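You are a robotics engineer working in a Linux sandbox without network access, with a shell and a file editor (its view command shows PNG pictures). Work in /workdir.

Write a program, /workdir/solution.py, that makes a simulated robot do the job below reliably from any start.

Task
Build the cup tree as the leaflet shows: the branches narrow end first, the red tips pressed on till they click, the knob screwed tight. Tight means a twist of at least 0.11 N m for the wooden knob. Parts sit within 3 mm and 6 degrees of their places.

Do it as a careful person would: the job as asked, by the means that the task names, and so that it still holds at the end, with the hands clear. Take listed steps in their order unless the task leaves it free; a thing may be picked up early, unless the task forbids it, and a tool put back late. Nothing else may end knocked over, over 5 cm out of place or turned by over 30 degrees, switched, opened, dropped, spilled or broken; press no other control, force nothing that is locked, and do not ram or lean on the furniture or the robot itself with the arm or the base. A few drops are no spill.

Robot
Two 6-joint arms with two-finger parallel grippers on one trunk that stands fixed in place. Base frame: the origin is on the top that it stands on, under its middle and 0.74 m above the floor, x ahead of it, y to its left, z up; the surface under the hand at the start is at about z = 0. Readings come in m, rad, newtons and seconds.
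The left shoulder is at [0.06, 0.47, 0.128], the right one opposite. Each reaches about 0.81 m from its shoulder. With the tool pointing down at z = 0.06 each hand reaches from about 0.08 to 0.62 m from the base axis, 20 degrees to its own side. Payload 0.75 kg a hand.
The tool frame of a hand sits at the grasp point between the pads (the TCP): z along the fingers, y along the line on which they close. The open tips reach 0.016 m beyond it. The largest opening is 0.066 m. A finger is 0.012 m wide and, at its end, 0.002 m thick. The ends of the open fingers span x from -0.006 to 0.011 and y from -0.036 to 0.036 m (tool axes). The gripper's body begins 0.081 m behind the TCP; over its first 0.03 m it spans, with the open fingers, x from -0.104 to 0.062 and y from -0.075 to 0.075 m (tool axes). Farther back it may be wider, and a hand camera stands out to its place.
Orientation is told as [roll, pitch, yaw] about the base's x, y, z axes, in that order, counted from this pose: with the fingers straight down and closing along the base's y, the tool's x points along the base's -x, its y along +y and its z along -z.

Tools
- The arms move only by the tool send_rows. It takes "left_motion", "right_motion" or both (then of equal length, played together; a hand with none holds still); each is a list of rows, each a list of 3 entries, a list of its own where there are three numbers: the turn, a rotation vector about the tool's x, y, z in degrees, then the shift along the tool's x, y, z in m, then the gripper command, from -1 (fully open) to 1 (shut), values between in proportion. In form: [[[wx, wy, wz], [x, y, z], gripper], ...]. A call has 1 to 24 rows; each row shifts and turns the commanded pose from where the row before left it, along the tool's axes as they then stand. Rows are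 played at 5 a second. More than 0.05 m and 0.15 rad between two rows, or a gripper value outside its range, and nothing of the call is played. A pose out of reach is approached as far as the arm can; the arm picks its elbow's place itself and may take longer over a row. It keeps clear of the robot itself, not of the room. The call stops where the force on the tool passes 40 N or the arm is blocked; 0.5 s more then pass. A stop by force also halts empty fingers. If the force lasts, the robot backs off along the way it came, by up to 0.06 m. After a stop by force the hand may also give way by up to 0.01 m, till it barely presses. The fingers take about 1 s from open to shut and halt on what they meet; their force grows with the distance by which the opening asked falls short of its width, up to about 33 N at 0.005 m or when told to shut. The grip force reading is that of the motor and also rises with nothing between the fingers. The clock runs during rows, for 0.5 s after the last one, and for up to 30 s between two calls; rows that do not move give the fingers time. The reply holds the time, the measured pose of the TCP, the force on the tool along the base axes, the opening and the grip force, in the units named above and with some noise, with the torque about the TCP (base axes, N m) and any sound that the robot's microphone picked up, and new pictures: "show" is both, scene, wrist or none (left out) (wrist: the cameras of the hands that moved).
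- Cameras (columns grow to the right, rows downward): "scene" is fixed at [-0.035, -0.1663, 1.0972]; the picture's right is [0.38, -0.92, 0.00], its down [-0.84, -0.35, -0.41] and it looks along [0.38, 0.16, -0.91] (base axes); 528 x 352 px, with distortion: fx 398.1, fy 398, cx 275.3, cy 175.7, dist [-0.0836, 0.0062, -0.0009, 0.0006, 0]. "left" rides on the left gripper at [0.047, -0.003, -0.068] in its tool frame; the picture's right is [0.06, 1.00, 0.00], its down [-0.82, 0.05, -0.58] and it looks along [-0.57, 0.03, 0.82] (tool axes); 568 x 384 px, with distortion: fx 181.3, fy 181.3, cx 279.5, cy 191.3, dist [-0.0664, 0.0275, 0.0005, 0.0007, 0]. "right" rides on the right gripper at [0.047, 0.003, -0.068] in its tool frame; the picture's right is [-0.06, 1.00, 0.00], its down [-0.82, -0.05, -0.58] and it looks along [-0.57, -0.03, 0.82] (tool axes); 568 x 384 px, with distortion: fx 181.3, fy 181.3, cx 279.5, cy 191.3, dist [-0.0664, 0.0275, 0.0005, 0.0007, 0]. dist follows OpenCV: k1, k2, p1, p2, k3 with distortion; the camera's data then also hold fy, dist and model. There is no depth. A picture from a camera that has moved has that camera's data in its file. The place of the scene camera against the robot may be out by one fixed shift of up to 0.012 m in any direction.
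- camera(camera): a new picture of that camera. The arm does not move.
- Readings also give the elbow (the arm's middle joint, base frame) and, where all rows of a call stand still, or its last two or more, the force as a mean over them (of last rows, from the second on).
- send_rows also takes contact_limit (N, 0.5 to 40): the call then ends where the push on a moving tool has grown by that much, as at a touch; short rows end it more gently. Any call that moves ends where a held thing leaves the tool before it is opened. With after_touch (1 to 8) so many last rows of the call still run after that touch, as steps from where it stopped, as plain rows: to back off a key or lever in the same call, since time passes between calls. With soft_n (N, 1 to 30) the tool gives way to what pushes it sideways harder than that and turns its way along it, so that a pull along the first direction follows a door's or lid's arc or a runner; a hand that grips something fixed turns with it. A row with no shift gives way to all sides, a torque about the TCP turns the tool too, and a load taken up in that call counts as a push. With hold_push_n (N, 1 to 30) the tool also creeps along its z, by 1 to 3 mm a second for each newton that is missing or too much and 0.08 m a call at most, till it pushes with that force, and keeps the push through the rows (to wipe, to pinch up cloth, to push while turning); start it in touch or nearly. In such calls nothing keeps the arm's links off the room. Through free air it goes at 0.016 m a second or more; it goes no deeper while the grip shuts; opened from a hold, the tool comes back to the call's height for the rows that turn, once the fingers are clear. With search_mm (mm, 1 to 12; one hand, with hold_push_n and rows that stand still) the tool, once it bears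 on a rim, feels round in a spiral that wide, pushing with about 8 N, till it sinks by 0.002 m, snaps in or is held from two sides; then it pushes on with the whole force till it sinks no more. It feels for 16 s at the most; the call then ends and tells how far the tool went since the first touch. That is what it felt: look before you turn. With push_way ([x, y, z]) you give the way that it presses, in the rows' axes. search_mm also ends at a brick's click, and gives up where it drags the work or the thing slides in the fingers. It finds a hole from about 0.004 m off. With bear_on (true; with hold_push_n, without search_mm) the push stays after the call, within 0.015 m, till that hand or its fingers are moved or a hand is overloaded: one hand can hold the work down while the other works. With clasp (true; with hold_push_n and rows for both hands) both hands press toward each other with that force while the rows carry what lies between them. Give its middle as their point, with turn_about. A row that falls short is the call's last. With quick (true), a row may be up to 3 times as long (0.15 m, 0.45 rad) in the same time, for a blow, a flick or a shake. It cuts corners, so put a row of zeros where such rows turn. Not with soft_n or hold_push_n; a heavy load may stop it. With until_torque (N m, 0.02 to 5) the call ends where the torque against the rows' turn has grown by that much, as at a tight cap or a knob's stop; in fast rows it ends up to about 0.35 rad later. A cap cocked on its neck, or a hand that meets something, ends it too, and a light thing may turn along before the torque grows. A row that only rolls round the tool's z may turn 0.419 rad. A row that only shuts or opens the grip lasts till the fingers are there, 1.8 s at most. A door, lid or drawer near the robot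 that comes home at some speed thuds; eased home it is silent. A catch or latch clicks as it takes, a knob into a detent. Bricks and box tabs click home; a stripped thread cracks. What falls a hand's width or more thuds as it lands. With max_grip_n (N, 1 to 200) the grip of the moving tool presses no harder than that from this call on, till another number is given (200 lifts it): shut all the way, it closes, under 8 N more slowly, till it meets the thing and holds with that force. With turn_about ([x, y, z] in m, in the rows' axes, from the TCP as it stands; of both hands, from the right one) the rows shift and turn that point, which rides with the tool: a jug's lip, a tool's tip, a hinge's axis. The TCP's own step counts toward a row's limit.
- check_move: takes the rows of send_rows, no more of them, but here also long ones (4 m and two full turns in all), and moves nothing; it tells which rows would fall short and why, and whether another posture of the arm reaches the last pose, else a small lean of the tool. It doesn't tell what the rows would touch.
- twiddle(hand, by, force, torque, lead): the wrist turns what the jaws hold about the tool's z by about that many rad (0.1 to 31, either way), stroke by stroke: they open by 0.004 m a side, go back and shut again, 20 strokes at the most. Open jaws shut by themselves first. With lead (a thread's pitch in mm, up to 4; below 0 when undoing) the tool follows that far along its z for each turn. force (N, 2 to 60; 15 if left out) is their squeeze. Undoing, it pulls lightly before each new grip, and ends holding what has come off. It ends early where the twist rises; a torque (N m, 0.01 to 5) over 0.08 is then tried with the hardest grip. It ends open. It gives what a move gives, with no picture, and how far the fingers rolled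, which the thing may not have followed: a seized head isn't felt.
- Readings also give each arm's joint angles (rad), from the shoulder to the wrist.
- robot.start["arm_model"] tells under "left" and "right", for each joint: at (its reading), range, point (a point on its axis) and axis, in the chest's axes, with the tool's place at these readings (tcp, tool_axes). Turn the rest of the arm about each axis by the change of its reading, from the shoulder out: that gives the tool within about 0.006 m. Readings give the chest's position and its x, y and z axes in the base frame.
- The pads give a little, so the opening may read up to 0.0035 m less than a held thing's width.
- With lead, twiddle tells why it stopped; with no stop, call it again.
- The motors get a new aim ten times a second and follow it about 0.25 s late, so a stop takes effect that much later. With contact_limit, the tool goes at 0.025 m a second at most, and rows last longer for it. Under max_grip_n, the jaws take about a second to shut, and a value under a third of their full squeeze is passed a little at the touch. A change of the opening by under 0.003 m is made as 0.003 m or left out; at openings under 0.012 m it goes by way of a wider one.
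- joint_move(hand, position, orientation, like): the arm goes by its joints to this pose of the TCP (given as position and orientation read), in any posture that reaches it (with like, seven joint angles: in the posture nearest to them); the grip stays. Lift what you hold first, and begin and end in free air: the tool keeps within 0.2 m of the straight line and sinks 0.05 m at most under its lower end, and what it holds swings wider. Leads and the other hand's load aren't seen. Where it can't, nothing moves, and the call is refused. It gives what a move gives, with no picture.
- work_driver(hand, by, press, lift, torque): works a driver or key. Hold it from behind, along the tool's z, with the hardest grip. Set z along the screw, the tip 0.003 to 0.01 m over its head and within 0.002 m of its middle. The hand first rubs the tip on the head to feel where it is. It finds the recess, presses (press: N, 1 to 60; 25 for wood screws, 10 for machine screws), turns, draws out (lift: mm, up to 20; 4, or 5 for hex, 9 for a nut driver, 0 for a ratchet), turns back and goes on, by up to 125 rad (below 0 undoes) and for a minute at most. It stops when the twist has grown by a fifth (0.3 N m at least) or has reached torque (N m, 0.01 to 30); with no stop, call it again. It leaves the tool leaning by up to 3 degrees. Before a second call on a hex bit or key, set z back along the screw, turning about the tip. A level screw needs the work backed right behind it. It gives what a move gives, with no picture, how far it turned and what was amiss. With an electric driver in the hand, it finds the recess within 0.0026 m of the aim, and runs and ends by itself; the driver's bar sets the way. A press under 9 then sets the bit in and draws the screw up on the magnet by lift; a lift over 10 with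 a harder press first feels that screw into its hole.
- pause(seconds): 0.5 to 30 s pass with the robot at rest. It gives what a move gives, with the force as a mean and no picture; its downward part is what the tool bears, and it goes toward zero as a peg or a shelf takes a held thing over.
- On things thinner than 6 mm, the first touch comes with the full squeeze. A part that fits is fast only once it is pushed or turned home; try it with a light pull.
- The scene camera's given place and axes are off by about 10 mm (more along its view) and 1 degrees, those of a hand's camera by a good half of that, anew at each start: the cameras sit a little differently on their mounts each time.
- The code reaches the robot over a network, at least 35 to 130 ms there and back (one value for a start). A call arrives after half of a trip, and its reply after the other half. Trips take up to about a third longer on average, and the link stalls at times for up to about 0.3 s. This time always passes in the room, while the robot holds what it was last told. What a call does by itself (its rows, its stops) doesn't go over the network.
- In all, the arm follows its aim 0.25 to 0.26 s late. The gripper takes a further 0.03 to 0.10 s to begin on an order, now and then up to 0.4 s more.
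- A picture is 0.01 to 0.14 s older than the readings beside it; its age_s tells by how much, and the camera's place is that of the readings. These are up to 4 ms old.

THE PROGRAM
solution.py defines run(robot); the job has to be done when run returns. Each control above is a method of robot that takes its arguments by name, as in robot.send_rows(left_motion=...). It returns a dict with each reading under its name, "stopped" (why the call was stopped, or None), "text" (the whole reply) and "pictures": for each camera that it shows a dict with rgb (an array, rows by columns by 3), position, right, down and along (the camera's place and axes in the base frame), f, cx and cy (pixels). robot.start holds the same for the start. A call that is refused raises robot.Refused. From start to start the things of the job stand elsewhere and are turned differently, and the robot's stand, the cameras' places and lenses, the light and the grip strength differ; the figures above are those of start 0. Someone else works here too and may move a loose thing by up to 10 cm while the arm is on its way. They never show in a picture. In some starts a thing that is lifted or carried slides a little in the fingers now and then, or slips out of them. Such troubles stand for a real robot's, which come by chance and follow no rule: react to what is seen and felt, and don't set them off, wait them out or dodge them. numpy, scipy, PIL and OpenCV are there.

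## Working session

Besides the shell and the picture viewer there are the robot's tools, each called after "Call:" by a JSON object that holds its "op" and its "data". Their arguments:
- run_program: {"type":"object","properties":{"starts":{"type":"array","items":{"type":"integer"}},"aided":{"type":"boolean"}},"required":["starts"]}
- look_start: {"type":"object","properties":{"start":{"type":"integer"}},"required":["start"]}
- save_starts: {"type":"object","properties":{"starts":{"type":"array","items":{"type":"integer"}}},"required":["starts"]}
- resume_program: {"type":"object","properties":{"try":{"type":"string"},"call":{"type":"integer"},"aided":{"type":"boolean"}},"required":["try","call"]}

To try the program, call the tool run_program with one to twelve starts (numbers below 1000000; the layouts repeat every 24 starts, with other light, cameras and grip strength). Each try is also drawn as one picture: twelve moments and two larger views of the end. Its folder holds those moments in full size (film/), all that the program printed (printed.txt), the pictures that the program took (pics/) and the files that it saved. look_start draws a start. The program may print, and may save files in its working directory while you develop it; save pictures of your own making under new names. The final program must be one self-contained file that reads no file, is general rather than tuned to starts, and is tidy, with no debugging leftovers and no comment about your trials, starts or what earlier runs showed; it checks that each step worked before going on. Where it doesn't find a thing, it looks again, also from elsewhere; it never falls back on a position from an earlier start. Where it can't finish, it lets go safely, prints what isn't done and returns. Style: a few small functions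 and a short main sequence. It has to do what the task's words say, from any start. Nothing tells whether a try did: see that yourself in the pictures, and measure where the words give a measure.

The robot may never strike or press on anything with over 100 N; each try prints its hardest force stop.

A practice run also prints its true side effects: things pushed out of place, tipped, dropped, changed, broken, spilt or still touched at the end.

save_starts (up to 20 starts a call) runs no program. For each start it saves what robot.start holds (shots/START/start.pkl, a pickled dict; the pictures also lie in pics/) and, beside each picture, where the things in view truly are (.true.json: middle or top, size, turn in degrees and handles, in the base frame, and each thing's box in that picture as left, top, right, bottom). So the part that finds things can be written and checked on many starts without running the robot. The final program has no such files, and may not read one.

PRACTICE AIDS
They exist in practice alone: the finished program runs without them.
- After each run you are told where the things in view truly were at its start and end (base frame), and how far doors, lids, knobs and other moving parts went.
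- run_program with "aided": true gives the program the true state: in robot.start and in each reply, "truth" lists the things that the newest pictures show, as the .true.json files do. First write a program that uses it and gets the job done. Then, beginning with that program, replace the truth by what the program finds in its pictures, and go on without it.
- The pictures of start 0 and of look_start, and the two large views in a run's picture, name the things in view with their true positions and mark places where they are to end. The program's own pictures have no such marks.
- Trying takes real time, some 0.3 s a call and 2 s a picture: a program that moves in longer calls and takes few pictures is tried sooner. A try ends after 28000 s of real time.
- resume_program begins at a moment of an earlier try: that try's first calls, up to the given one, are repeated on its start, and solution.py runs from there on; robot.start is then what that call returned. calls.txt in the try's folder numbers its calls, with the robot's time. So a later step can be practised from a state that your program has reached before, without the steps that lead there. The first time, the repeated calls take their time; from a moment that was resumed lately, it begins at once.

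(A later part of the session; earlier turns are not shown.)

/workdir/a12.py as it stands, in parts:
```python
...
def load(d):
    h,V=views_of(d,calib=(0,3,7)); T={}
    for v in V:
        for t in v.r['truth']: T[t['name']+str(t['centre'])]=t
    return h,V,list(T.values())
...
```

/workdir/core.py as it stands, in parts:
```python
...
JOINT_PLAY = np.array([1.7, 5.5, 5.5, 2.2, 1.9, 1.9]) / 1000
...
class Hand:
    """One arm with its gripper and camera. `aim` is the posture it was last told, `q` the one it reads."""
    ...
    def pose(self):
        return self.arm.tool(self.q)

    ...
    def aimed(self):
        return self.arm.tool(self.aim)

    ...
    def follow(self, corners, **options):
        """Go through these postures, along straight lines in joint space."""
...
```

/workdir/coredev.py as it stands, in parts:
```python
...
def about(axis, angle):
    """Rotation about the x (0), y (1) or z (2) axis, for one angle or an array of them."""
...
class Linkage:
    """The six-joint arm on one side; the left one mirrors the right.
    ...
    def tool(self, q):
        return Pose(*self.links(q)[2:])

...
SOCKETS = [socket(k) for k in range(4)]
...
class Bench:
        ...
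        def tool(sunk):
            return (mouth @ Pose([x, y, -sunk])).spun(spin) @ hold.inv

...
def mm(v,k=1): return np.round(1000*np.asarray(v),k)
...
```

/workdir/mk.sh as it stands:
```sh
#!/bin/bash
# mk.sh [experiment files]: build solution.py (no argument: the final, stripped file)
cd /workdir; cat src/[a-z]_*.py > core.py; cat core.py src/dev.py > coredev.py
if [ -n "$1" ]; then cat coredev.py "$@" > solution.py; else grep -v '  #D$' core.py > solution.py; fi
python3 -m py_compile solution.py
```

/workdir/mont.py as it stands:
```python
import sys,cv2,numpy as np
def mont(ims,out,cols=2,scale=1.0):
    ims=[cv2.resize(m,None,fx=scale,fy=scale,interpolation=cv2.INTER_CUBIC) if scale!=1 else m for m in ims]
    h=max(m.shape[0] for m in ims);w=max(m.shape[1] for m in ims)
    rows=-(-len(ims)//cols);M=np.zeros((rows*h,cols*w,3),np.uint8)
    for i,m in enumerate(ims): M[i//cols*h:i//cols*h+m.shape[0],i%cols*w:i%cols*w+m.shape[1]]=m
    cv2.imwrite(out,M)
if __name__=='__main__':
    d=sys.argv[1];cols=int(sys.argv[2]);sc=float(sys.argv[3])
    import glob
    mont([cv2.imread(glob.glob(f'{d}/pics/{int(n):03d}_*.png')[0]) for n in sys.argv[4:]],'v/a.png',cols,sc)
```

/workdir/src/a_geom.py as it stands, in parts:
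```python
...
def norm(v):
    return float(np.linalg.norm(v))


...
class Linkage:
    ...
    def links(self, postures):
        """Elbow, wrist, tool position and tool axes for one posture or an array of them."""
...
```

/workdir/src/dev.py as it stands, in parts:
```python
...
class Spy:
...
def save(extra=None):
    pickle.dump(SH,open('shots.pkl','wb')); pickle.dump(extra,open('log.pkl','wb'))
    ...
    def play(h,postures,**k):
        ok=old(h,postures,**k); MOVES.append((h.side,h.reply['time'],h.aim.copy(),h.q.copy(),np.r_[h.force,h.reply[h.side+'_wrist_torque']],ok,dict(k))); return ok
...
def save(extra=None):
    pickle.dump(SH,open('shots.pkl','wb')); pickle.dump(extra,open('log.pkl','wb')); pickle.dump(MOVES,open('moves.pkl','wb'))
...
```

Call:
{"op": "run_program", "data": {"starts": [0,10]}}

```text
start 0: the program ran to its end; ended at 254 s after 273 calls; force stops 0; side effects: mt arm3 is still touched; picture: runs/019_start0/film.png
truly, at the start (base frame, m): cup tree stand middle [0.225, 0.172, 0.106], turned 104.0 degrees; steel branch middle [0.273, 0.353, 0.051], turned -75.0 degrees; steel branch middle [0.317, 0.364, 0.051], turned -75.0 degrees; steel branch middle [0.362, 0.376, 0.051], turned -75.0 degrees; steel branch middle [0.406, 0.387, 0.051], turned -75.0 degrees; red tip cap middle [0.368, 0.09, 0.01], turned -108.0 degrees; red tip cap middle [0.308, 0.031, 0.01], turned 145.0 degrees; red tip cap middle [0.056, 0.196, 0.01], turned -175.0 degrees; red tip cap middle [0.048, 0.132, 0.01], turned -134.0 degrees; wooden knob middle [0.386, 0.262, 0.018], turned 137.0 degrees; wooden branch holder middle [0.34, 0.37, 0.012], turned 15.0 degrees; white rack base middle [0.275, -0.5, 0.02], turned -90.0 degrees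; leaflet middle [0.584, 0.253, 0.133], turned -90.0 degrees; leaflet middle [0.579, -0.5, 0.133], turned -90.0 degrees; long bright tube middle [0.272, -0.23, 0.022], turned -90.0 degrees; teal locking strip middle [0.382, -0.265, 0.007], turned 0.0 degrees
truly, at the end (base frame, m): cup tree stand middle [0.255, 0.178, 0.113], turned 104.0 degrees; steel branch middle [0.198, 0.165, 0.171], turned 128.0 degrees; steel branch middle [0.314, 0.364, 0.051], turned -75.0 degrees; steel branch middle [0.242, 0.226, 0.123], turned 35.0 degrees; steel branch middle [0.292, 0.187, 0.187], turned -48.0 degrees; red tip cap middle [0.368, 0.09, 0.01], turned -108.0 degrees; red tip cap middle [0.308, 0.031, 0.01], turned 145.0 degrees; red tip cap middle [0.056, 0.196, 0.01], turned -175.0 degrees; red tip cap middle [0.048, 0.132, 0.01], turned -134.0 degrees; wooden knob middle [0.386, 0.262, 0.018], turned 137.0 degrees; wooden branch holder middle [0.336, 0.37, 0.012], turned 15.0 degrees; leaflet middle [0.584, 0.253, 0.133], turned -90.0 degrees; white rack base middle [0.275, -0.5, 0.02], turned -90.0 degrees; leaflet middle [0.579, -0.5, 0.133], turned -90.0 degrees; long bright tube middle [0.272, -0.23, 0.022], turned -90.0 degrees; teal locking strip middle [0.382, -0.265, 0.007], turned 0.0 degrees

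[121] hold 0.8 0.8 0.77 3 [28.4 -0.7 75.9] [0.3 0.1 0.2] 20.9
[121] stand 0.66 435 [ 0.5 -0.3  1. ] [-0.1 -0.1  0.1]
[127] hold 0.79 0.79 0.77 4 [28.4 -0.6 76. ] [0.1 0.2 0.2] 21.0
[127] stand 0.65 433 [-0.6 -0.  -0.4] [-0.   0.1 -0.2]
[136] peck [0. 0.] [[0.8, 1.1, -0.2], [0.5, -0.0, -1.9], [-0.4, -0.1, -4.7], [-1.7, -0.8, -6.9]]
[146] feed [ 0.   2.4  4.   6.7  8.3 10.2 12.2 13.3 16.4 17.5 19. ]
[149] stand 0.61 504 [ 1.  -0.4  3.6] [-0.  -0.8  0.3]
[149] branch 1 0.75 75 foot [ 0.8 -0.4 -2.3] end [-4.9 -0.8 87.6]
[149] handy {2: 1.66, 3: 2.14}
[153] see branch 0.61 104 [ 0.1 -0.5  0.2]
[157] see branch 0.61 104 [-0.1 -0.4  0.2]
[160] grip 0.0114 spin 330.0 2.08
[163] hold 0.75 0.76 0.76 1 [25.6  0.3 74.9] [-0.1  0.   0.5] 19.9
[165] hold 0.79 0.79 0.77 2 [25.7  0.2 74.9] [ 0.1 -0.   0.1] 20.0
[165] stand 0.71 469 [2.4 0.9 5. ] [0.  0.4 0.6]
[171] hold 0.81 0.81 0.79 3 [25.8  0.2 74.9] [ 0.3 -0.1 -0.1] 20.1
[171] stand 0.7 443 [-0.6 -0.1  0.5] [ 0.  -0.  -0.1]
[175] hold 0.82 0.83 0.8 4 [25.9  0.2 74.9] [ 0.2 -0.1 -0.1] 20.1
[175] stand 0.69 439 [ 0.  -0.3 -0.3] [-0.1  0.3  0.3]
[184] peck [0. 0.] [[-1.6, 0.3, -1.6], [-2.1, -0.7, -4.5], [-1.7, -0.1, -4.7], [-1.4, -0.1, -5.0]]
[191] feed [ 0.   1.   5.1  7.7  9.1 11.  11.2 11.1]
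[201] peck [1.4 0. ] [[2.1, -0.1, 0.9], [3.7, 0.8, -2.0], [1.7, -0.5, -3.9], [0.7, 0.6, -7.2]]
[203] feed [0.  1.1 1.1]
[210] peck [-1.4  0. ] [[-1.6, -0.6, 3.0]]
[217] peck [0.  1.4] [[-1.5, 2.1, 3.6]]
[224] peck [ 0.  -1.4] [[-1.8, -0.9, 2.0]]
[231] peck [2.6 0. ] [[-0.6, -0.4, 4.2]]
[241] peck [-2.6  0. ] [[-4.0, -0.7, -0.4], [-3.1, -0.9, -2.8], [-2.9, -0.4, -3.3], [-2.3, 0.1, -3.9]]
[248] peck [1.6 1.8] [[1.7, 0.8, 2.2]]
[255] peck [-1.6 -1.8] [[-3.5, -0.8, 3.9]]
[262] peck [ 1.6 -1.8] [[-3.4, -2.2, 2.8]]
[272] peck [-1.6  1.8] [[-1.4, 1.8, -2.1], [-1.8, 1.8, -2.4], [-1.5, 1.6, -3.0], [-2.5, 2.0, -2.5]]
Traceback (most recent call last):
  File "solution.py", line 1435, in run
    try: _run(robot)
         ~~~~^^^^^^^
  File "solution.py", line 1376, in run
    fit_branch(bench, next_socket(bench, BRANCH, set(range(4)) - set(bench.branches)))
    ~~~~~~~~~~^^^^^^^^^^^^^^^^^^^^^^^^^^^^^^^^^^^^^^^^^^^^^^^^^^^^^^^^^^^^^^^^^^^^^^^^
  File "solution.py", line 1351, in fit_branch
    slide_on(hand, mouth, way.spin, SOCKET_DEPTH)
    ~~~~~~~~^^^^^^^^^^^^^^^^^^^^^^^^^^^^^^^^^^^^^
  File "solution.py", line 1341, in slide_on
    raise Trouble("the %s does not go on" % hand.part.kind.name)
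<run_path>.Trouble: the branch does not go on

start 10: the program ran to its end; ended at 143 s after 129 calls; force stops 0; side effects: mt arm2 is still touched; picture: runs/019_start10/film.png
truly, at the start (base frame, m): cup tree stand middle [0.336, 0.134, 0.106], turned -33.0 degrees; steel branch middle [0.156, 0.301, 0.051], turned -97.0 degrees; steel branch middle [0.202, 0.296, 0.051], turned -97.0 degrees; steel branch middle [0.248, 0.29, 0.051], turned -97.0 degrees; steel branch middle [0.293, 0.284, 0.051], turned -97.0 degrees; red tip cap middle [0.248, -0.047, 0.01], turned -33.0 degrees; red tip cap middle [0.213, -0.125, 0.01], turned -52.0 degrees; red tip cap middle [0.193, 0.02, 0.01], turned -29.0 degrees; red tip cap middle [0.288, -0.066, 0.01], turned -72.0 degrees; wooden knob middle [0.342, -0.074, 0.018], turned 142.0 degrees; wooden branch holder middle [0.225, 0.293, 0.012], turned -7.0 degrees; leaflet middle [0.582, 0.278, 0.133], turned -91.0 degrees; long bright tube middle [0.291, -0.28, 0.022], turned -90.0 degrees; long bright tube middle [0.26, -0.28, 0.022], turned -90.0 degrees; long bright tube middle [0.322, -0.28, 0.022], turned -90.0 degrees; long bright tube middle [0.229, -0.28, 0.022], turned -90.0 degrees
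truly, at the end (base frame, m): cup tree stand middle [0.337, 0.132, 0.106], turned -31.0 degrees; steel branch middle [0.152, 0.305, 0.051], turned -97.0 degrees; steel branch middle [0.363, 0.174, 0.171], turned -6.0 degrees; steel branch middle [0.243, 0.294, 0.114], turned -98.0 degrees; steel branch middle [0.294, 0.157, 0.116], turned 82.0 degrees; red tip cap middle [0.248, -0.047, 0.01], turned -33.0 degrees; red tip cap middle [0.213, -0.125, 0.01], turned -52.0 degrees; red tip cap middle [0.193, 0.02, 0.01], turned -29.0 degrees; red tip cap middle [0.288, -0.066, 0.01], turned -72.0 degrees; wooden knob middle [0.342, -0.074, 0.018], turned 142.0 degrees; wooden branch holder middle [0.22, 0.297, 0.012], turned -7.0 degrees; white rack base middle [0.325, -0.55, 0.02], turned -90.0 degrees; leaflet middle [0.582, 0.278, 0.133], turned -91.0 degrees; long bright tube middle [0.291, -0.28, 0.022], turned -90.0 degrees; long bright tube middle [0.322, -0.28, 0.022], turned -90.0 degrees; long bright tube middle [0.26, -0.28, 0.022], turned -90.0 degrees
0.56], [0.49, 0.28], [0.23, -0.7], [0.74, -0.17]]
[24] handy {0: 2.14, 1: 1.91, 3: 2.14}
[27] see branch 0.66 104 [ 1.1 -0.9 -0. ]
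[29] see branch 0.63 104 [-0.5  1.5  0.4]
[34] grip 0.0113 spin 330.0 2.1
[37] hold 0.75 0.76 0.75 1 [28.6 -0.  75.5] [-0.  -0.   0.5] 20.1
[39] hold 0.73 0.76 0.74 2 [28.3  0.2 76.1] [-0.4  0.4  1.4] 20.5
[39] stand 0.74 326 [-1.3  1.5  0.1] [ 0.1 -0.8  0.5]
[45] hold 0.72 0.75 0.74 3 [28.1  0.3 76.7] [-0.3  0.3  1.1] 20.8
[45] stand 0.71 311 [-0.3 -0.5 -0.5] [ 0.1 -0.   0.1]
[47] hold 0.74 0.75 0.74 4 [28.1  0.5 76.9] [-0.1  0.3  1.3] 20.9
[47] stand 0.72 319 [-0.3  0.1  0.2] [-0.   0.1 -0.4]
[56] peck [0. 0.] [[-1.1, 0.3, 0.5], [0.3, -0.1, -2.9], [-0.9, -0.5, -4.7], [-0.3, -0.4, -7.4]]
[68] feed [ 0.   2.   4.4  5.7  8.   9.8 11.4 11.9 13.5 15.8 16.8 17.4 19. ]
[71] stand 0.67 406 [ 1.6 -2.8 -0.8] [ 0.3 -0.6  1.8]
[71] branch 0 0.73 75 foot [ 0.5  0.1 -0.5] end [-4.5 -0.2 89.3]
[71] handy {1: 1.78, 3: 2.14}
[75] see branch 0.66 104 [ 1.3 -0.5 -0.6]
[77] see branch 0.63 104 [ 1.3 -0.7 -0.8]
[79] grip 0.0111 spin 320.0 2.08
[82] hold 0.77 0.78 0.78 1 [28.   0.  74.8] [ 0.  -0.  -0.3] 19.3
[84] hold 0.81 0.82 0.79 2 [27.6 -0.3 74.6] [-0.6 -0.2 -0.7] 18.6
[84] stand 0.76 472 [1.9 1.  2.8] [-0.3  0.1  0.3]
[88] hold 0.81 0.82 0.79 3 [27.3 -0.4 74.5] [-0.3 -0.1 -0.5] 18.3
[88] stand 0.77 448 [ 0.4 -0.8 -0. ] [-0.1  0.2 -0.1]
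[94] hold 0.79 0.79 0.79 4 [27.3 -0.4 74.5] [-0.2 -0.1 -0.3] 18.1
[94] stand 0.75 445 [-0.4  0.2  0.2] [ 0.1 -0.2 -0. ]
[103] peck [0. 0.] [[0.8, -0.0, -0.8], [-0.2, -0.8, -3.4], [-1.9, 1.0, -5.1], [-1.7, 0.1, -7.4]]
[115] feed [ 0.   3.8  5.   6.2  7.6 10.6 10.8 11.9 14.1 15.2 17.5 17.2 17.1]
[118] stand 0.71 501 [-0.2 -0.3  1.8] [-0.4  0.3  0.3]
[118] branch 3 0.78 75 foot [ 0.5  0.3 -1.1] end [-3.3  1.2 88.8]
[118] handy {1: 1.76}
[121] see branch 0.63 102 [-0.2  0.6 -0.7]
[123] see branch 0.63 104 [-0.4  1.  -0.3]
[126] grip 0.0111 spin 320.0 2.08
[129] hold 0.76 0.77 0.77 1 [28.3  0.1 74.6] [-0. -0.  0.] 20.0
Traceback (most recent call last):
  File "solution.py", line 1435, in run
    try: _run(robot)
         ~~~~^^^^^^^
  File "solution.py", line 1376, in run
    fit_branch(bench, next_socket(bench, BRANCH, set(range(4)) - set(bench.branches)))
    ~~~~~~~~~~^^^^^^^^^^^^^^^^^^^^^^^^^^^^^^^^^^^^^^^^^^^^^^^^^^^^^^^^^^^^^^^^^^^^^^^^
  File "solution.py", line 1349, in fit_branch
    raise Trouble("the branch cannot be brought to its socket")
<run_path>.Trouble: the branch cannot be brought to its socket
```

```bash
cd /workdir && head -48 runs/019_start0/printed.txt | cut -c1-220; echo; head -12 runs/019_start10/printed.txt | cut -c1-260
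```

```text
[23] calibrated 10 [  0.  -1.  -3. -34.  16.  14.] [226.1 175.1   0. ] 104.9
[23] branches [0.64, 0.59, 0.62, 0.62]
[23] found [('bra', 0.271, 0.357), ('bra', 0.316, 0.369), ('bra', 0.36, 0.381), ('bra', 0.405, 0.393), ('red', 0.058, 0.197), ('red', 0.052, 0.134), ('red', 0.37, 0.095), ('red', 0.31, 0.035), ('kno', 0.386, 0.267)] [[0.
[23] handy {0: 2.14, 1: 2.14, 2: 1.65, 3: 2.14}
[26] see branch 0.66 104 [ 0.4 -0.4 -0.4]
[28] see branch 0.63 104 [ 1.8 -0.4 -0.1]
[34] grip 0.0112 spin 330.0 2.09
[37] hold 0.74 0.77 0.77 1 [30.4 -0.6 76.4] [-0.   0.   0.4] 20.6
[39] hold 0.76 0.77 0.76 2 [30.5 -0.5 76.6] [0.1 0.1 0.3] 21.0
[39] stand 0.72 297 [-0.2  0.7  1.5] [-0.8 -0.2 -0.4]
[45] hold 0.78 0.78 0.77 3 [30.7 -0.5 76.7] [0.2 0.1 0.3] 21.2
[45] stand 0.72 288 [-0.7  0.6  0.4] [ 0.   0.1 -0.1]
[51] hold 0.78 0.78 0.77 4 [30.7 -0.4 76.8] [0.2 0.1 0.3] 21.3
[51] stand 0.73 283 [0.6 0.1 0.6] [-0.  -0.2  0.3]
[57] peck [0. 0.] [[1.0, 0.6, -0.9], [-0.1, 0.4, -2.2], [-1.3, -0.9, -5.7], [-0.8, -0.6, -7.7]]
[63] feed [0.  1.6 3.7 4.9 7.3 7.5 8.1]
[73] peck [1.4 0. ] [[1.6, -1.6, -1.5], [0.1, -0.0, -2.7], [1.4, -0.3, -4.7], [3.0, 0.1, -6.8]]
[77] feed [0.  3.  4.9 5.  5.4]
[87] peck [-1.4  0. ] [[-1.8, 1.8, -0.3], [0.3, 0.1, -2.9], [-0.2, 0.3, -4.5], [-0.8, -0.1, -6.9]]
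[98] feed [ 0.   2.   4.   6.3  8.4 10.4 12.4 13.5 15.9 17.4 17.9 18.8]
[101] stand 0.66 334 [ 0.1 -0.4  2.2] [-0.7 -0.1 -0.4]
[101] branch 0 0.78 75 foot [ 0.6 -0.4 -2.1] end [-5.5 -0.3 87.7]
[101] handy {1: 2.14, 2: 1.67, 3: 2.14}
[104] see branch 0.64 104 [ 1.2 -0.9 -0.3]
[107] see branch 0.58 104 [ 0.4  0.1 -0.7]
[112] grip 0.0112 spin 320.0 2.09
[115] hold 0.68 0.72 0.72 1 [28.1 -1.  75.7] [-0.   0.   0.3] 20.4
[117] hold 0.8 0.8 0.75 2 [28.2 -0.8 75.8] [0.1 0.2 0.4] 20.6
[117] stand 0.65 445 [-1.3 -0.6  3.4] [ 0.3 -0.8 -1.1]
[121] hold 0.8 0.8 0.77 3 [28.4 -0.7 75.9] [0.3 0.1 0.2] 20.9
[121] stand 0.66 435 [ 0.5 -0.3  1. ] [-0.1 -0.1  0.1]
[127] hold 0.79 0.79 0.77 4 [28.4 -0.6 76. ] [0.1 0.2 0.2] 21.0
[127] stand 0.65 433 [-0.6 -0.  -0.4] [-0.   0.1 -0.2]
[136] peck [0. 0.] [[0.8, 1.1, -0.2], [0.5, -0.0, -1.9], [-0.4, -0.1, -4.7], [-1.7, -0.8, -6.9]]
[146] feed [ 0.   2.4  4.   6.7  8.3 10.2 12.2 13.3 16.4 17.5 19. ]
[149] stand 0.61 504 [ 1.  -0.4  3.6] [-0.  -0.8  0.3]
[149] branch 1 0.75 75 foot [ 0.8 -0.4 -2.3] end [-4.9 -0.8 87.6]
[149] handy {2: 1.66, 3: 2.14}
[153] see branch 0.61 104 [ 0.1 -0.5  0.2]
[157] see branch 0.61 104 [-0.1 -0.4  0.2]
[160] grip 0.0114 spin 330.0 2.08
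[163] hold 0.75 0.76 0.76 1 [25.6  0.3 74.9] [-0.1  0.   0.5] 19.9
[165] hold 0.79 0.79 0.77 2 [25.7  0.2 74.9] [ 0.1 -0.   0.1] 20.0
[165] stand 0.71 469 [2.4 0.9 5. ] [0.  0.4 0.6]
[171] hold 0.81 0.81 0.79 3 [25.8  0.2 74.9] [ 0.3 -0.1 -0.1] 20.1
[171] stand 0.7 443 [-0.6 -0.1  0.5] [ 0.  -0.  -0.1]
[175] hold 0.82 0.83 0.8 4 [25.9  0.2 74.9] [ 0.2 -0.1 -0.1] 20.1
[175] stand 0.69 439 [ 0.  -0.3 -0.3] [-0.1  0.3  0.3]

[24] calibrated 10 [  0.  -5.   3.   1. -39.  28.] [343.  133.5   0. ] 147.3
[24] branches [0.7, 0.7, 0.68, 0.7]
[24] found [('bra', 0.163, 0.3), ('bra', 0.209, 0.295), ('bra', 0.254, 0.289), ('bra', 0.3, 0.284), ('red', 0.202, 0.023), ('red', 0.256, -0.046), ('red', 0.295, -0.064), ('red', 0.22, -0.121), ('kno', 0.349, -0.074)] [[0.54, -0.56], [0.49, 0.28], [0.23, -0.7]
[24] handy {0: 2.14, 1: 1.91, 3: 2.14}
[27] see branch 0.66 104 [ 1.1 -0.9 -0. ]
[29] see branch 0.63 104 [-0.5  1.5  0.4]
[34] grip 0.0113 spin 330.0 2.1
[37] hold 0.75 0.76 0.75 1 [28.6 -0.  75.5] [-0.  -0.   0.5] 20.1
[39] hold 0.73 0.76 0.74 2 [28.3  0.2 76.1] [-0.4  0.4  1.4] 20.5
[39] stand 0.74 326 [-1.3  1.5  0.1] [ 0.1 -0.8  0.5]
[45] hold 0.72 0.75 0.74 3 [28.1  0.3 76.7] [-0.3  0.3  1.1] 20.8
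[45] stand 0.71 311 [-0.3 -0.5 -0.5] [ 0.1 -0.   0.1]
```

View /workdir/runs/019_start0/film.png

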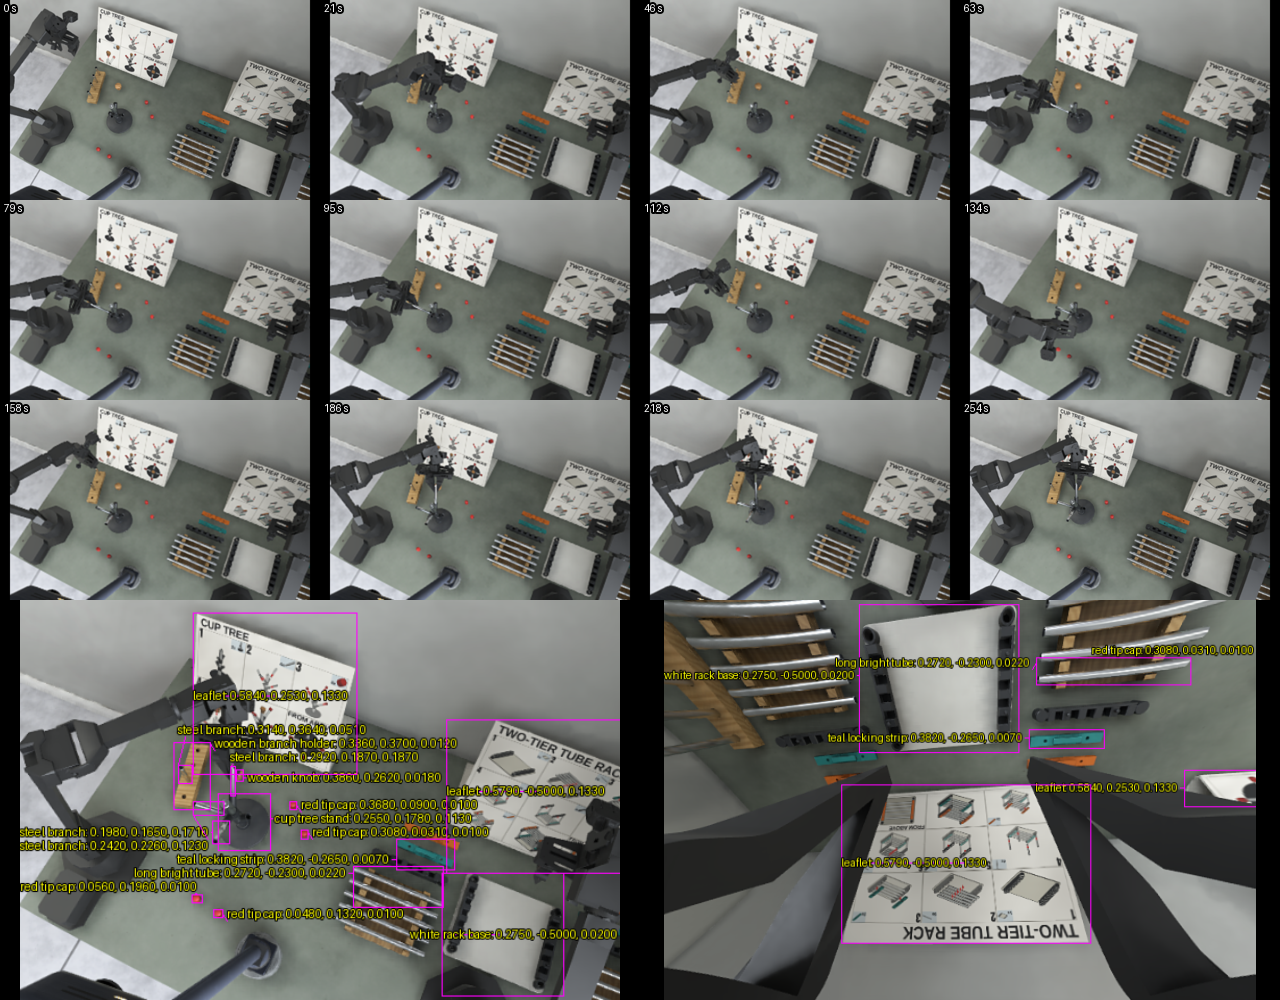

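```bash
cd /workdir && cat > a18.py <<'E'
from coredev import *
import sys,glob
d=glob.glob(f'runs/{sys.argv[1]}*')[0]; M=pickle.load(open(d+'/moves.pkl','rb')); calls=[l for l in open(d+'/calls.txt')]
idx=[i+1 for i,l in enumerate([l for l in calls if l.split()[0].rstrip(':.').isdigit()]) if 'send_rows' in l]
A=Linkage('left'); a,b=int(sys.argv[2]),int(sys.argv[3]); yaw=np.radians(float(sys.argv[4])); R=about(2,yaw)@SOCKETS[0].R; tip=np.array(eval(sys.argv[5]))/1000
p0=None
for n,(side,t,aim,q,F,ok,k) in zip(idx,M):
    if a<=n<=b:
        p=A.tool(q)@tip; c=A.tool(aim)@tip
        if p0 is None: p0,F0=p,F
        print(n,round(t,1),mm((p-p0)@R),mm((c-p0)@R),np.round((F-F0)[:3]@R,1),mm(aim-q,0),np.round(q,2) if n==a else '')
E
head -3 runs/019_start0/calls.txt | cut -c1-150; python3 a18.py 019_start0 176 196 15 "[26,0,75]"; python3 a18.py 019_start0 52 64 105 "[30,0,77]";  python3 a18.py 019_start0 132 146 195 "[28,0,76]"
```

```text
1 1.4 s send_rows
2 1.4 s camera
3 2.9 s send_rows
176 178.3 [0. 0. 0.] [ 6.2 -2.3  0.2] [0. 0. 0.] [ -2. -13.   9.  12.   8.  -1.] [0.65 0.2  1.4  0.38 1.79 0.92]
177 179.1 [ 0.3 -0.4 -0.1] [ 5.4 -2.3 -0.8] [0.8 0.  0.8] [-2. -9.  9. 12.  7.  6.] 
178 179.8 [ 1.3 -0.8 -0.7] [ 4.3 -2.1 -1.8] [ 1.8 -4.8 -2.7] [-4. -4.  9. 12.  4.  6.] 
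179 180.6 [ 0.  -0.5 -1.8] [ 1.9 -1.5 -1.8] [ 2.5 -4.2 -1.5] [-7. -5.  9. 12.  1. -1.] 
180 181.4 [-2.6  0.3 -4.1] [ 3.2 -2.  -1.4] [-1.5  3.8  3.8] [ -7. -21.  12.  12.   1.  -4.] 
181 182.1 [-3.  -0.7 -7. ] [ 5.6 -2.  -3.6] [-3.2  8.4  4.4] [ -2. -29.  11.  12.  -1.  -0.] 
182 182.9 [-2.7 -0.2 -7.2] [ 7.6 -1.5 -4. ] [-4.4  8.   5.3] [  2. -31.  11.  12.   1.  -0.] 
183 183.7 [-2.4 -0.1 -7.5] [ 9.1 -1.6 -6.4] [-6.2  8.2  6.5] [  6. -31.  13.  14.   2.  -5.] 
184 184.4 [-2.5 -0.5 -8.5] [ 9.2 -1.6 -8.4] [-4.9  8.9  7.1] [  8. -26.  11.  14.   4.  -5.] 
185 185.2 [ -1.6  -0.9 -12.7] [  9.2  -1.6 -10.4] [-3.8  7.8  5.7] [  2. -26.   7.  16.   5.  -2.] 
186 185.9 [ -1.9  -1.1 -15.3] [  9.2  -1.6 -12.4] [-5.   7.9  5.2] [  2. -27.   6.  16.   6.  -1.] 
187 186.7 [ -2.   -1.1 -16.7] [  9.3  -1.6 -14.4] [-5.1  9.   5.4] [  3. -27.   8.  17.   5.  -1.] 
188 187.5 [ -2.4  -1.2 -18.6] [  9.3  -1.7 -16.4] [-4.6  8.1  5.2] [  4. -29.   9.  17.   3.  -0.] 
189 188.2 [ -2.4  -1.  -18.8] [  9.3  -1.7 -18.4] [-4.9  8.5  7.3] [  6. -25.   9.  17.   6.   1.] 
190 189.0 [ -1.5  -0.8 -18.6] [  9.4  -1.7 -20.4] [-4.3  9.3  9.4] [  9. -21.  12.  15.   5.   1.] 
191 190.6 [ 3.6 -1.8 -7.9] [ 9.  -1.5  0.8] [ -2.4 -12.  -17. ] [-15. -12. -14.  16.  12.  -2.] 
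192 191.3 [-0.6 -1.9  0.3] [6.1 0.2 8.2] [ -2.8 -12.1 -18.9] [-13. -12. -13.  23.   8.  -2.] 
193 192.1 [-0.4  0.1  0.5] [7.4 3.4 7. ] [-3.1 -5.8 -9.9] [ -6. -17.  -8.  20.   1.   2.] 
194 192.8 [-2.   0.9  1.7] [9.5 0.2 5.7] [-5.2  8.3  5.7] [  2. -29.   4.  13.   6.   6.] 
195 193.6 [-1.8 -0.5  1.6] [12.9 -1.3  2.3] [-5.3  3.3  3. ] [ 13. -29.   6.  14.  10.  -1.] 
196 194.4 [-1.2 -1.2  1. ] [14.7 -1.  -0. ] [-4.7  0.4  1. ] [ 17. -28.   8.  18.   8.  -6.] 
52 67.5 [0. 0. 0.] [ 3.  -1.4  2.2] [0. 0. 0.] [ 0. -7. -5.  7.  8.  8.] [ 0.8  -0.58  2.38  0.28  0.98  2.5 ]
53 68.2 [ 1.3  1.1 -2.9] [ 1.1 -1.  -2.7] [-2.6 -3.9  4.9] [-1.  4. -5.  7. 11. -2.] 
54 69.0 [ 0.2  0.7 -4.2] [ 0.6 -1.6 -4.7] [-4.3 -4.4  4.5] [ -5.   7.  -5.  15.   9. -12.] 
55 69.8 [-1.  -0.5 -7.7] [ 0.4 -2.8 -7.8] [-2.8 -5.9  5.2] [ -7.   6.  -6.  19.  10. -12.] 
56 70.5 [-0.5 -0.1 -9.7] [ 7.2 -0.8 -8. ] [-11.7  -7.6   3.1] [ -3.   2. -17.  15.   9.  -6.] 
57 71.3 [ -0.9  -0.2 -11.3] [  7.2  -0.8 -10. ] [-10.  -7.   4.] [ -1.   1. -15.  15.   4.  -5.] 
58 72.1 [ -0.7  -0.7 -13.4] [  7.1  -0.7 -12. ] [-10.6  -5.5   4.2] [ -3.   0. -14.  15.   3.  -3.] 
59 72.8 [  0.2  -0.4 -14.5] [  7.1  -0.7 -14. ] [-9.9 -6.4  4.5] [ -2.   3. -13.  15.   3.  -3.] 
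60 73.6 [ -0.   -0.4 -16.9] [  7.1  -0.7 -16. ] [-8.4 -7.6  6.3] [ -1.   1. -13.  12.   2.   0.] 
61 74.3 [  0.3  -0.4 -17.1] [  7.1  -0.7 -18. ] [-10.5  -6.9  12.9] [  1.   7. -12.  14.  -4.   2.] 
62 75.1 [  0.6   0.7 -17.7] [  7.1  -0.6 -20. ] [-10.7  -7.9  16.2] [  4.  11. -11.  16.  -6.   4.] 
63 76.7 [-1.2 -1.1 -3.7] [ 7.2 -0.9  0.7] [-7.5 -5.6 -4.3] [ -8. -11. -14.  14.  11.  -8.] 
64 77.5 [ 2.1 -0.2 -0.2] [9.5 1.1 4.6] [-7.3 -5.6 -3.6] [ -8. -10. -16.   7.  14.  -2.] 
132 139.0 [0. 0. 0.] [1.2 0.8 2.4] [0. 0. 0.] [-6. -6. -7. 11.  6. -4.] [ 1.57 -0.09  1.77 -0.38  1.54 -1.34]
133 139.8 [-0.3 -1.2 -1.6] [ 0.5 -0.4 -0.4] [ 1.4 -1.8  3.7] [-5. -6. -2.  9.  1. -4.] 
134 140.5 [-1.2 -1.3 -4.5] [-0.2 -0.5 -3.7] [ 1.8 -3.5  3.3] [ -7.  -6.  -1.   9.   1. -10.] 
135 141.3 [-2.5 -1.9 -6.7] [ 2.5 -0.3 -3.8] [-0.8 -9.3  3. ] [-12. -18.  -4.  11.   5. -11.] 
136 142.1 [-2.1 -1.6 -9.2] [ 2.5 -0.3 -5.8] [-1.4 -8.2  4.1] [-10. -19.  -4.  11.   4. -12.] 
137 142.8 [ -2.3  -1.7 -10.7] [ 2.6 -0.4 -7.8] [-0.1 -6.5  2.7] [-12. -19.  -3.  10.   3. -14.] 
138 143.6 [ -2.2  -1.6 -13.5] [ 2.6 -0.4 -9.8] [-1.9 -9.9  3.5] [-11. -20.  -5.  12.   4. -12.] 
139 144.3 [ -2.   -1.9 -15. ] [  2.6  -0.5 -11.8] [-0.8 -7.1  3.6] [-11. -20.  -3.  11.   3. -12.] 
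140 145.1 [ -2.6  -1.7 -17. ] [  2.7  -0.6 -13.8] [-1.2 -8.8  1.6] [-12. -20.  -4.  11.   3. -13.] 
141 145.9 [ -1.9  -1.8 -18.9] [  2.7  -0.6 -15.8] [-0.6 -7.1  2.7] [-11. -20.  -2.  11.   2. -15.] 
142 146.6 [ -2.6  -2.1 -20. ] [  2.7  -0.7 -17.8] [-1.  -8.1  3.4] [-14. -21.  -1.  10.   1. -11.] 
143 147.4 [ -2.1  -2.3 -23.2] [  2.8  -0.7 -19.8] [-1.2 -8.   2.3] [-11. -21.  -3.  12.   4. -12.] 
144 148.2 [ -1.5  -2.6 -24.2] [  2.8  -0.8 -21.8] [-1.2 -7.6  3.3] [-12. -19.  -1.  11.   3. -12.] 
145 148.9 [ -1.8  -2.6 -25.7] [  2.9  -0.9 -23.8] [-0.5 -7.   5.7] [-13. -19.  -0.  11.   2. -14.] 
146 150.3 [ -1.9  -2.2 -26. ] [  2.9  -0.9 -23.8] [-0.3 -3.7  0.3] [-13. -19.  -1.  11.   2. -16.] 
```

```bash
cd /workdir && cat > ex/e11.py <<'E'
def run(robot):
    robot=Spy(robot); L=Hand(robot,'left'); rng=np.random.default_rng(1)
    for q0 in ([.65,.2,1.4,.38,1.79,.92],[.8,-.5,2.2,.28,1.0,2.5]):
        q0=np.array(q0); L.follow([q0]); L.play([q0]*3)
        # slow ramps up and down
        for s in (1,-1,-1,1):
            for k in range(7): L.play([L.aim+s*.004],)
        # random steps
        for k in range(16): L.play([q0+rng.uniform(-1,1,6)*.014])
        # dithered steps
        for A,hold in ((1,1),(1.5,1),(1,2),(1.5,2)):
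            for k in range(7):
                q=q0+rng.uniform(-1,1,6)*.014
                L.play([q+s*A*JOINT_PLAY for s in (1,-1,1,-1) for _ in range(hold)]+[q])
    save()
E
./mk.sh ex/e11.py
```

```text
(no output)
```

Call:
{"op": "run_program", "data": {"starts": [3]}}

```text
start 3: the program ran to its end; ended at 190 s after 148 calls; force stops 0; side effects: none; picture: runs/020_start3/film.png
truly, at the start (base frame, m): cup tree stand middle [0.257, 0.101, 0.106], turned 111.0 degrees; steel branch middle [0.224, 0.333, 0.051], turned -99.0 degrees; steel branch middle [0.27, 0.326, 0.051], turned -99.0 degrees; steel branch middle [0.315, 0.319, 0.051], turned -99.0 degrees; steel branch middle [0.361, 0.311, 0.051], turned -99.0 degrees; red tip cap middle [0.21, -0.062, 0.01], turned 137.0 degrees; red tip cap middle [0.332, 0.235, 0.01], turned 142.0 degrees; red tip cap middle [0.387, -0.054, 0.01], turned 108.0 degrees; red tip cap middle [0.387, 0.002, 0.01], turned 37.0 degrees; wooden knob middle [0.338, -0.152, 0.018], turned 10.0 degrees; white rack base middle [0.275, -0.55, 0.02], turned -90.0 degrees; long bright tube middle [0.272, -0.28, 0.022], turned -90.0 degrees; black side rail middle [0.33, -0.29, 0.017], turned 0.0 degrees; long bright tube middle [0.241, -0.28, 0.022], turned -90.0 degrees; teal locking strip middle [0.382, -0.315, 0.007], turned 0.0 degrees; wooden branch holder middle [0.293, 0.322, 0.012], turned -9.0 degrees
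truly, at the end (base frame, m): cup tree stand middle [0.257, 0.101, 0.106], turned 111.0 degrees; steel branch middle [0.224, 0.333, 0.051], turned -99.0 degrees; steel branch middle [0.27, 0.326, 0.051], turned -99.0 degrees; steel branch middle [0.315, 0.319, 0.051], turned -99.0 degrees; steel branch middle [0.361, 0.311, 0.051], turned -99.0 degrees; red tip cap middle [0.21, -0.062, 0.01], turned 137.0 degrees; red tip cap middle [0.332, 0.235, 0.01], turned 142.0 degrees; red tip cap middle [0.387, -0.054, 0.01], turned 108.0 degrees; red tip cap middle [0.387, 0.002, 0.01], turned 37.0 degrees; wooden knob middle [0.338, -0.152, 0.018], turned 10.0 degrees; wooden branch holder middle [0.293, 0.322, 0.012], turned -9.0 degrees; leaflet middle [0.528, 0.198, 0.133], turned -91.0 degrees; white rack base middle [0.275, -0.55, 0.02], turned -90.0 degrees; long bright tube middle [0.272, -0.28, 0.022], turned -90.0 degrees; black side rail middle [0.33, -0.29, 0.017], turned 0.0 degrees; long bright tube middle [0.241, -0.28, 0.022], turned -90.0 degrees
```

```bash
cd /workdir && cat > a19.py <<'E'
from coredev import *
import matplotlib; matplotlib.use('Agg'); import matplotlib.pyplot as plt
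M=pickle.load(open('runs/020_start3/moves.pkl','rb')); A=np.array([m[2] for m in M]); Q=np.array([m[3] for m in M])
fig,ax=plt.subplots(6,2,figsize=(16,10))
for b in range(2):
    s=slice(74*b+1,74*b+74); a,q=A[s],Q[s]
    for j in range(6):
        ax[j,b].plot(1000*(a-q)[:,j],'.-',label='aim-q'); ax[j,b].plot(np.r_[0,1000*np.diff(q[:,j])].clip(-8,8)+1000*np.mean((a-q)[:,j]),'r+'); ax[j,b].grid()
        for x in (28.5,44.5,51.5,58.5,65.5): ax[j,b].axvline(x,c='k')
    for lo,hi in ((29,45),(45,52),(52,59),(59,66),(66,73)):
        L=Linkage('left'); e=np.array([L.tool(x)@[.028,0,.075]-L.tool(y)@[.028,0,.075] for x,y in zip(a[lo:hi],q[lo:hi])])
        print(b,lo,mm((a-q)[lo:hi].std(0)),mm(e.std(0),2))
plt.tight_layout(); plt.savefig('v/a.png',dpi=90)
E
python3 a19.py
```

```text
Traceback (most recent call last):
  File "/workdir/a19.py", line 2, in <module>
    import matplotlib; matplotlib.use('Agg'); import matplotlib.pyplot as plt
    ^^^^^^^^^^^^^^^^^
ModuleNotFoundError: No module named 'matplotlib'
```

View /workdir/v/a.png

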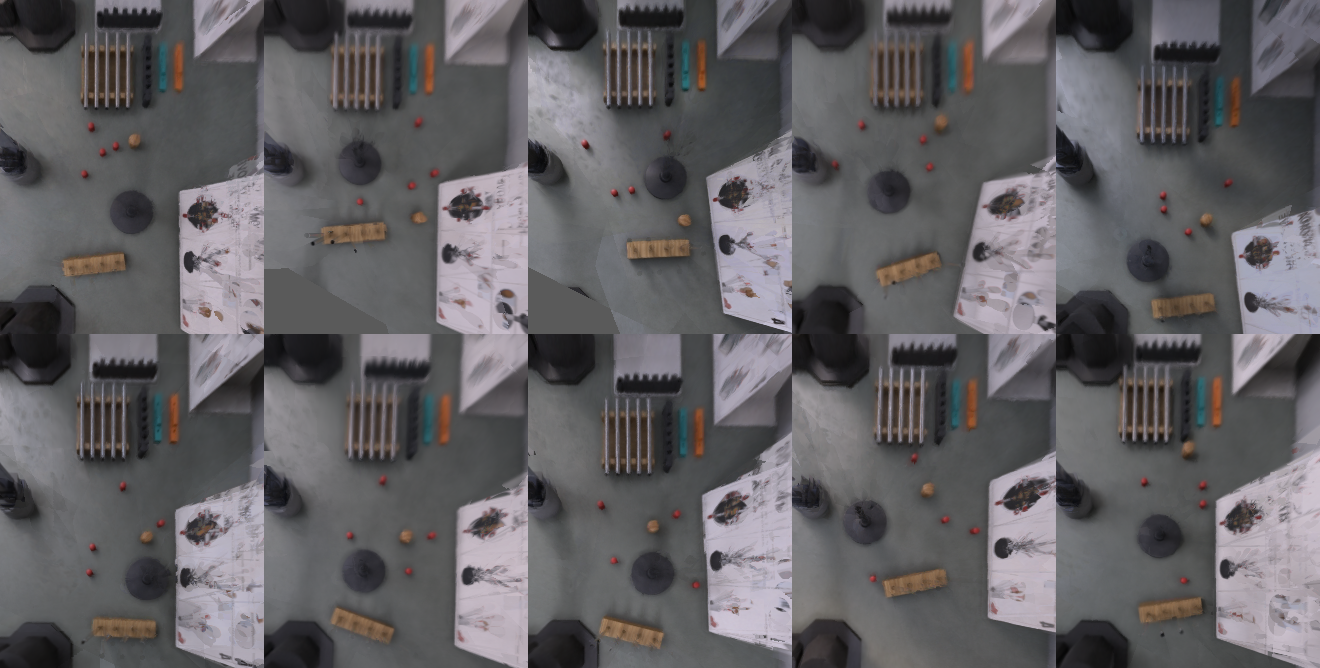

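```bash
cd /workdir && cat > a19.py <<'E'
from coredev import *
from mont import mont
M=pickle.load(open('runs/020_start3/moves.pkl','rb')); A=np.array([m[2] for m in M]); Q=np.array([m[3] for m in M]); ims=[]
for j in range(6):
  for b in range(2):
    s=slice(74*b+1,74*b+74); a,q=A[s],Q[s]; im=np.full((150,740,3),255,np.uint8); r=1000*(a-q)[:,j]; r-=r.mean()
    for y in range(-10,11,5): cv2.line(im,(0,75-6*y),(740,75-6*y),(200,200,200))
    for x in (28.5,44.5,51.5,58.5,65.5): cv2.line(im,(int(10*x),0),(int(10*x),150),(0,0,0))
    P=np.c_[10*np.arange(73),75-6*r].astype(np.int32); cv2.polylines(im,[P],False,(255,0,0))
    for p,d in zip(P,np.r_[0,1000*np.diff(q[:,j])]): cv2.circle(im,tuple(map(int,p)),3,(0,0,255) if d>1.5 else (0,160,0) if d<-1.5 else (90,90,90),-1)
    ims.append(im)
    if j==0:
      for lo,hi in ((29,45),(45,52),(52,59),(59,66),(66,73)):
        L=Linkage('left'); e=np.array([L.tool(x)@[.028,0,.075]-L.tool(y)@[.028,0,.075] for x,y in zip(a[lo:hi],q[lo:hi])])
        print(b,lo,mm((a-q)[lo:hi].std(0)),mm(e.std(0),2))
mont(ims,'v/a.png',2)
E
python3 a19.py
```

```text
0 29 [2.4 9.  4.9 3.7 4.4 2.4] [1.38 1.54 3.07]
0 45 [1.1 6.6 2.6 1.3 1.8 1.3] [0.69 0.43 2.45]
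0 52 [1.4 5.  3.4 1.6 1.6 1.8] [1.03 0.67 2.13]
0 59 [1.4 6.7 2.1 1.4 2.5 2.3] [0.82 0.44 2.  ]
0 66 [1.6 4.9 3.2 1.5 2.  2.6] [0.4  0.96 1.64]
1 29 [3.9 4.5 6.1 5.1 4.4 6.6] [1.35 1.13 2.93]
1 45 [3.2 2.4 1.7 2.2 2.7 5.1] [0.93 0.3  0.86]
1 52 [2.1 2.6 2.8 2.2 1.9 2.4] [0.82 0.62 1.47]
1 59 [3.9 1.5 2.4 2.1 2.  3. ] [0.78 0.57 0.76]
1 66 [3.2 3.1 4.8 2.4 3.6 5.6] [0.5  1.1  1.22]
```

View /workdir/v/a.png

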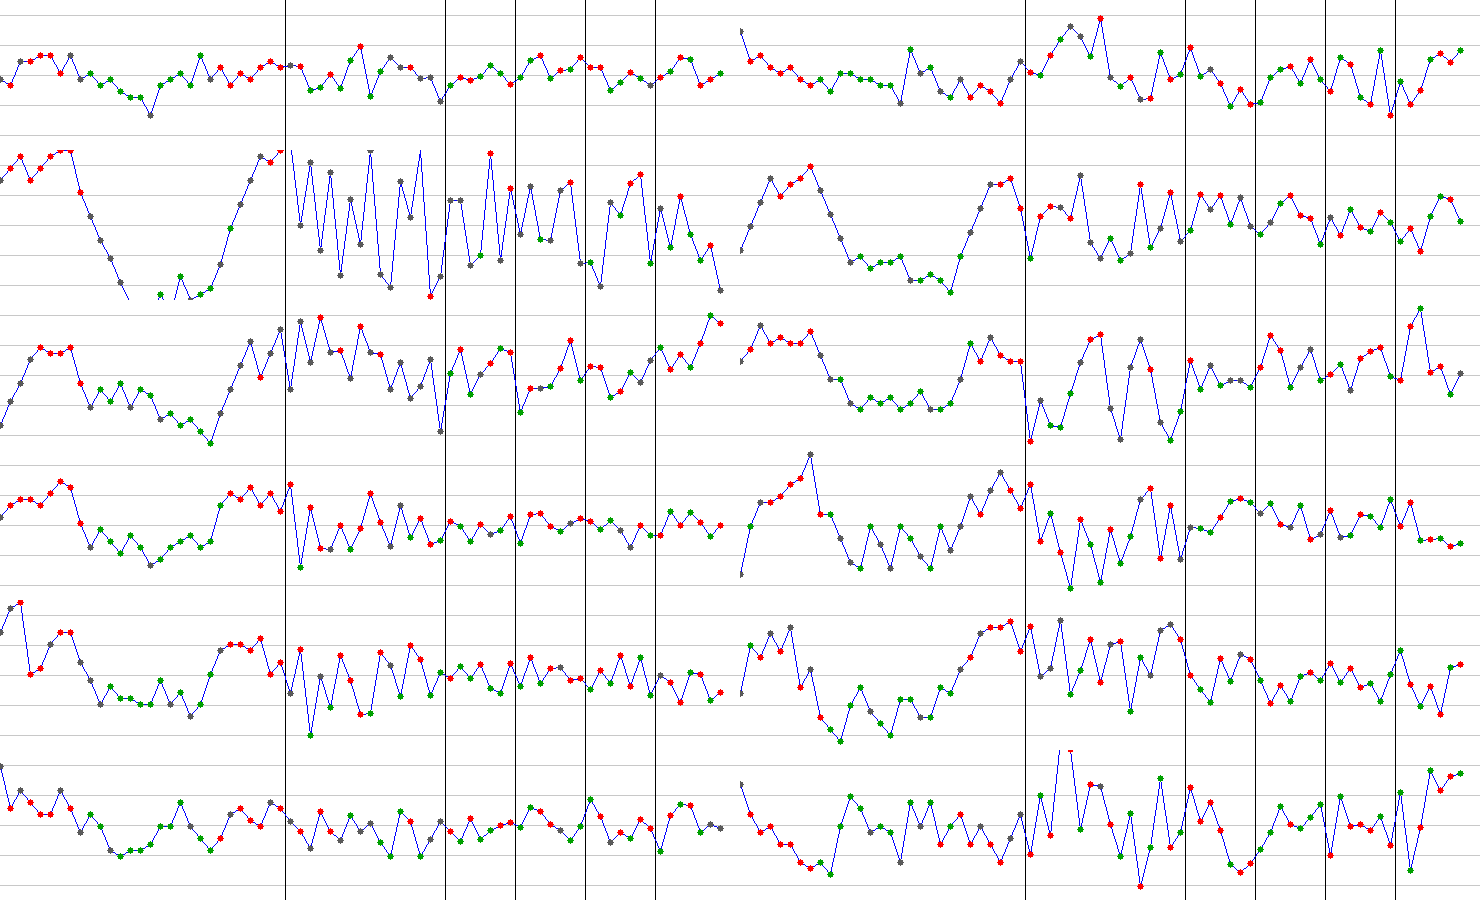

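```bash
cd /workdir && cat > ex/e11.py <<'E'
def run(robot):
    robot=Spy(robot); L=Hand(robot,'left'); rng=np.random.default_rng(1); tip=[.028,0,.075]
    for q0 in ([.65,.2,1.4,.38,1.79,.92],[.8,-.5,2.2,.28,1.0,2.5]):
        q0=np.array(q0); L.follow([q0]); L.play([q0]*3)
        out=norm((L.arm.links(q0)[1]-L.arm.shoulder)[:2]); P=np.array([2,4+21*out,-6,3.5,4,-2])/1000
        lag=[]
        for s in (1,-1,1,-1): L.play([q0-s*.03,q0-s*.02,q0-s*.01,q0]); lag.append(L.aim-L.q)
        print('half',mm((lag[0]-lag[1])/2),mm((lag[2]-lag[3])/2),mm(P))
        for pat in ((1,-1,.75,-.5,0),(1.3,-1.1,.9,-.7,.5,-.3,0),(.9,-.9,0),(.9,-.9,.9,-.9,.6,-.6,0)):
            E=[];J=[]
            for k in range(12):
                q=q0+rng.uniform(-1,1,6)*.008
                L.play([q+s*P for s in pat]); E.append(L.pose@tip-L.aimed@tip); J.append(L.aim-L.q)
            E=np.array(E); print(pat,mm(E.mean(0)),mm(E.std(0),2),mm(np.diff(E,axis=0).std(0)/1.41,2),mm(np.std(J,0)))
        E=[]
        for k in range(12): L.play([q0+s*P for s in (1,-1,.75,-.5,0)]); E.append(L.pose@tip-L.aimed@tip)
        print('same',mm(E).T)
    save()
E
./mk.sh ex/e11.py
```

```text
(no output)
```

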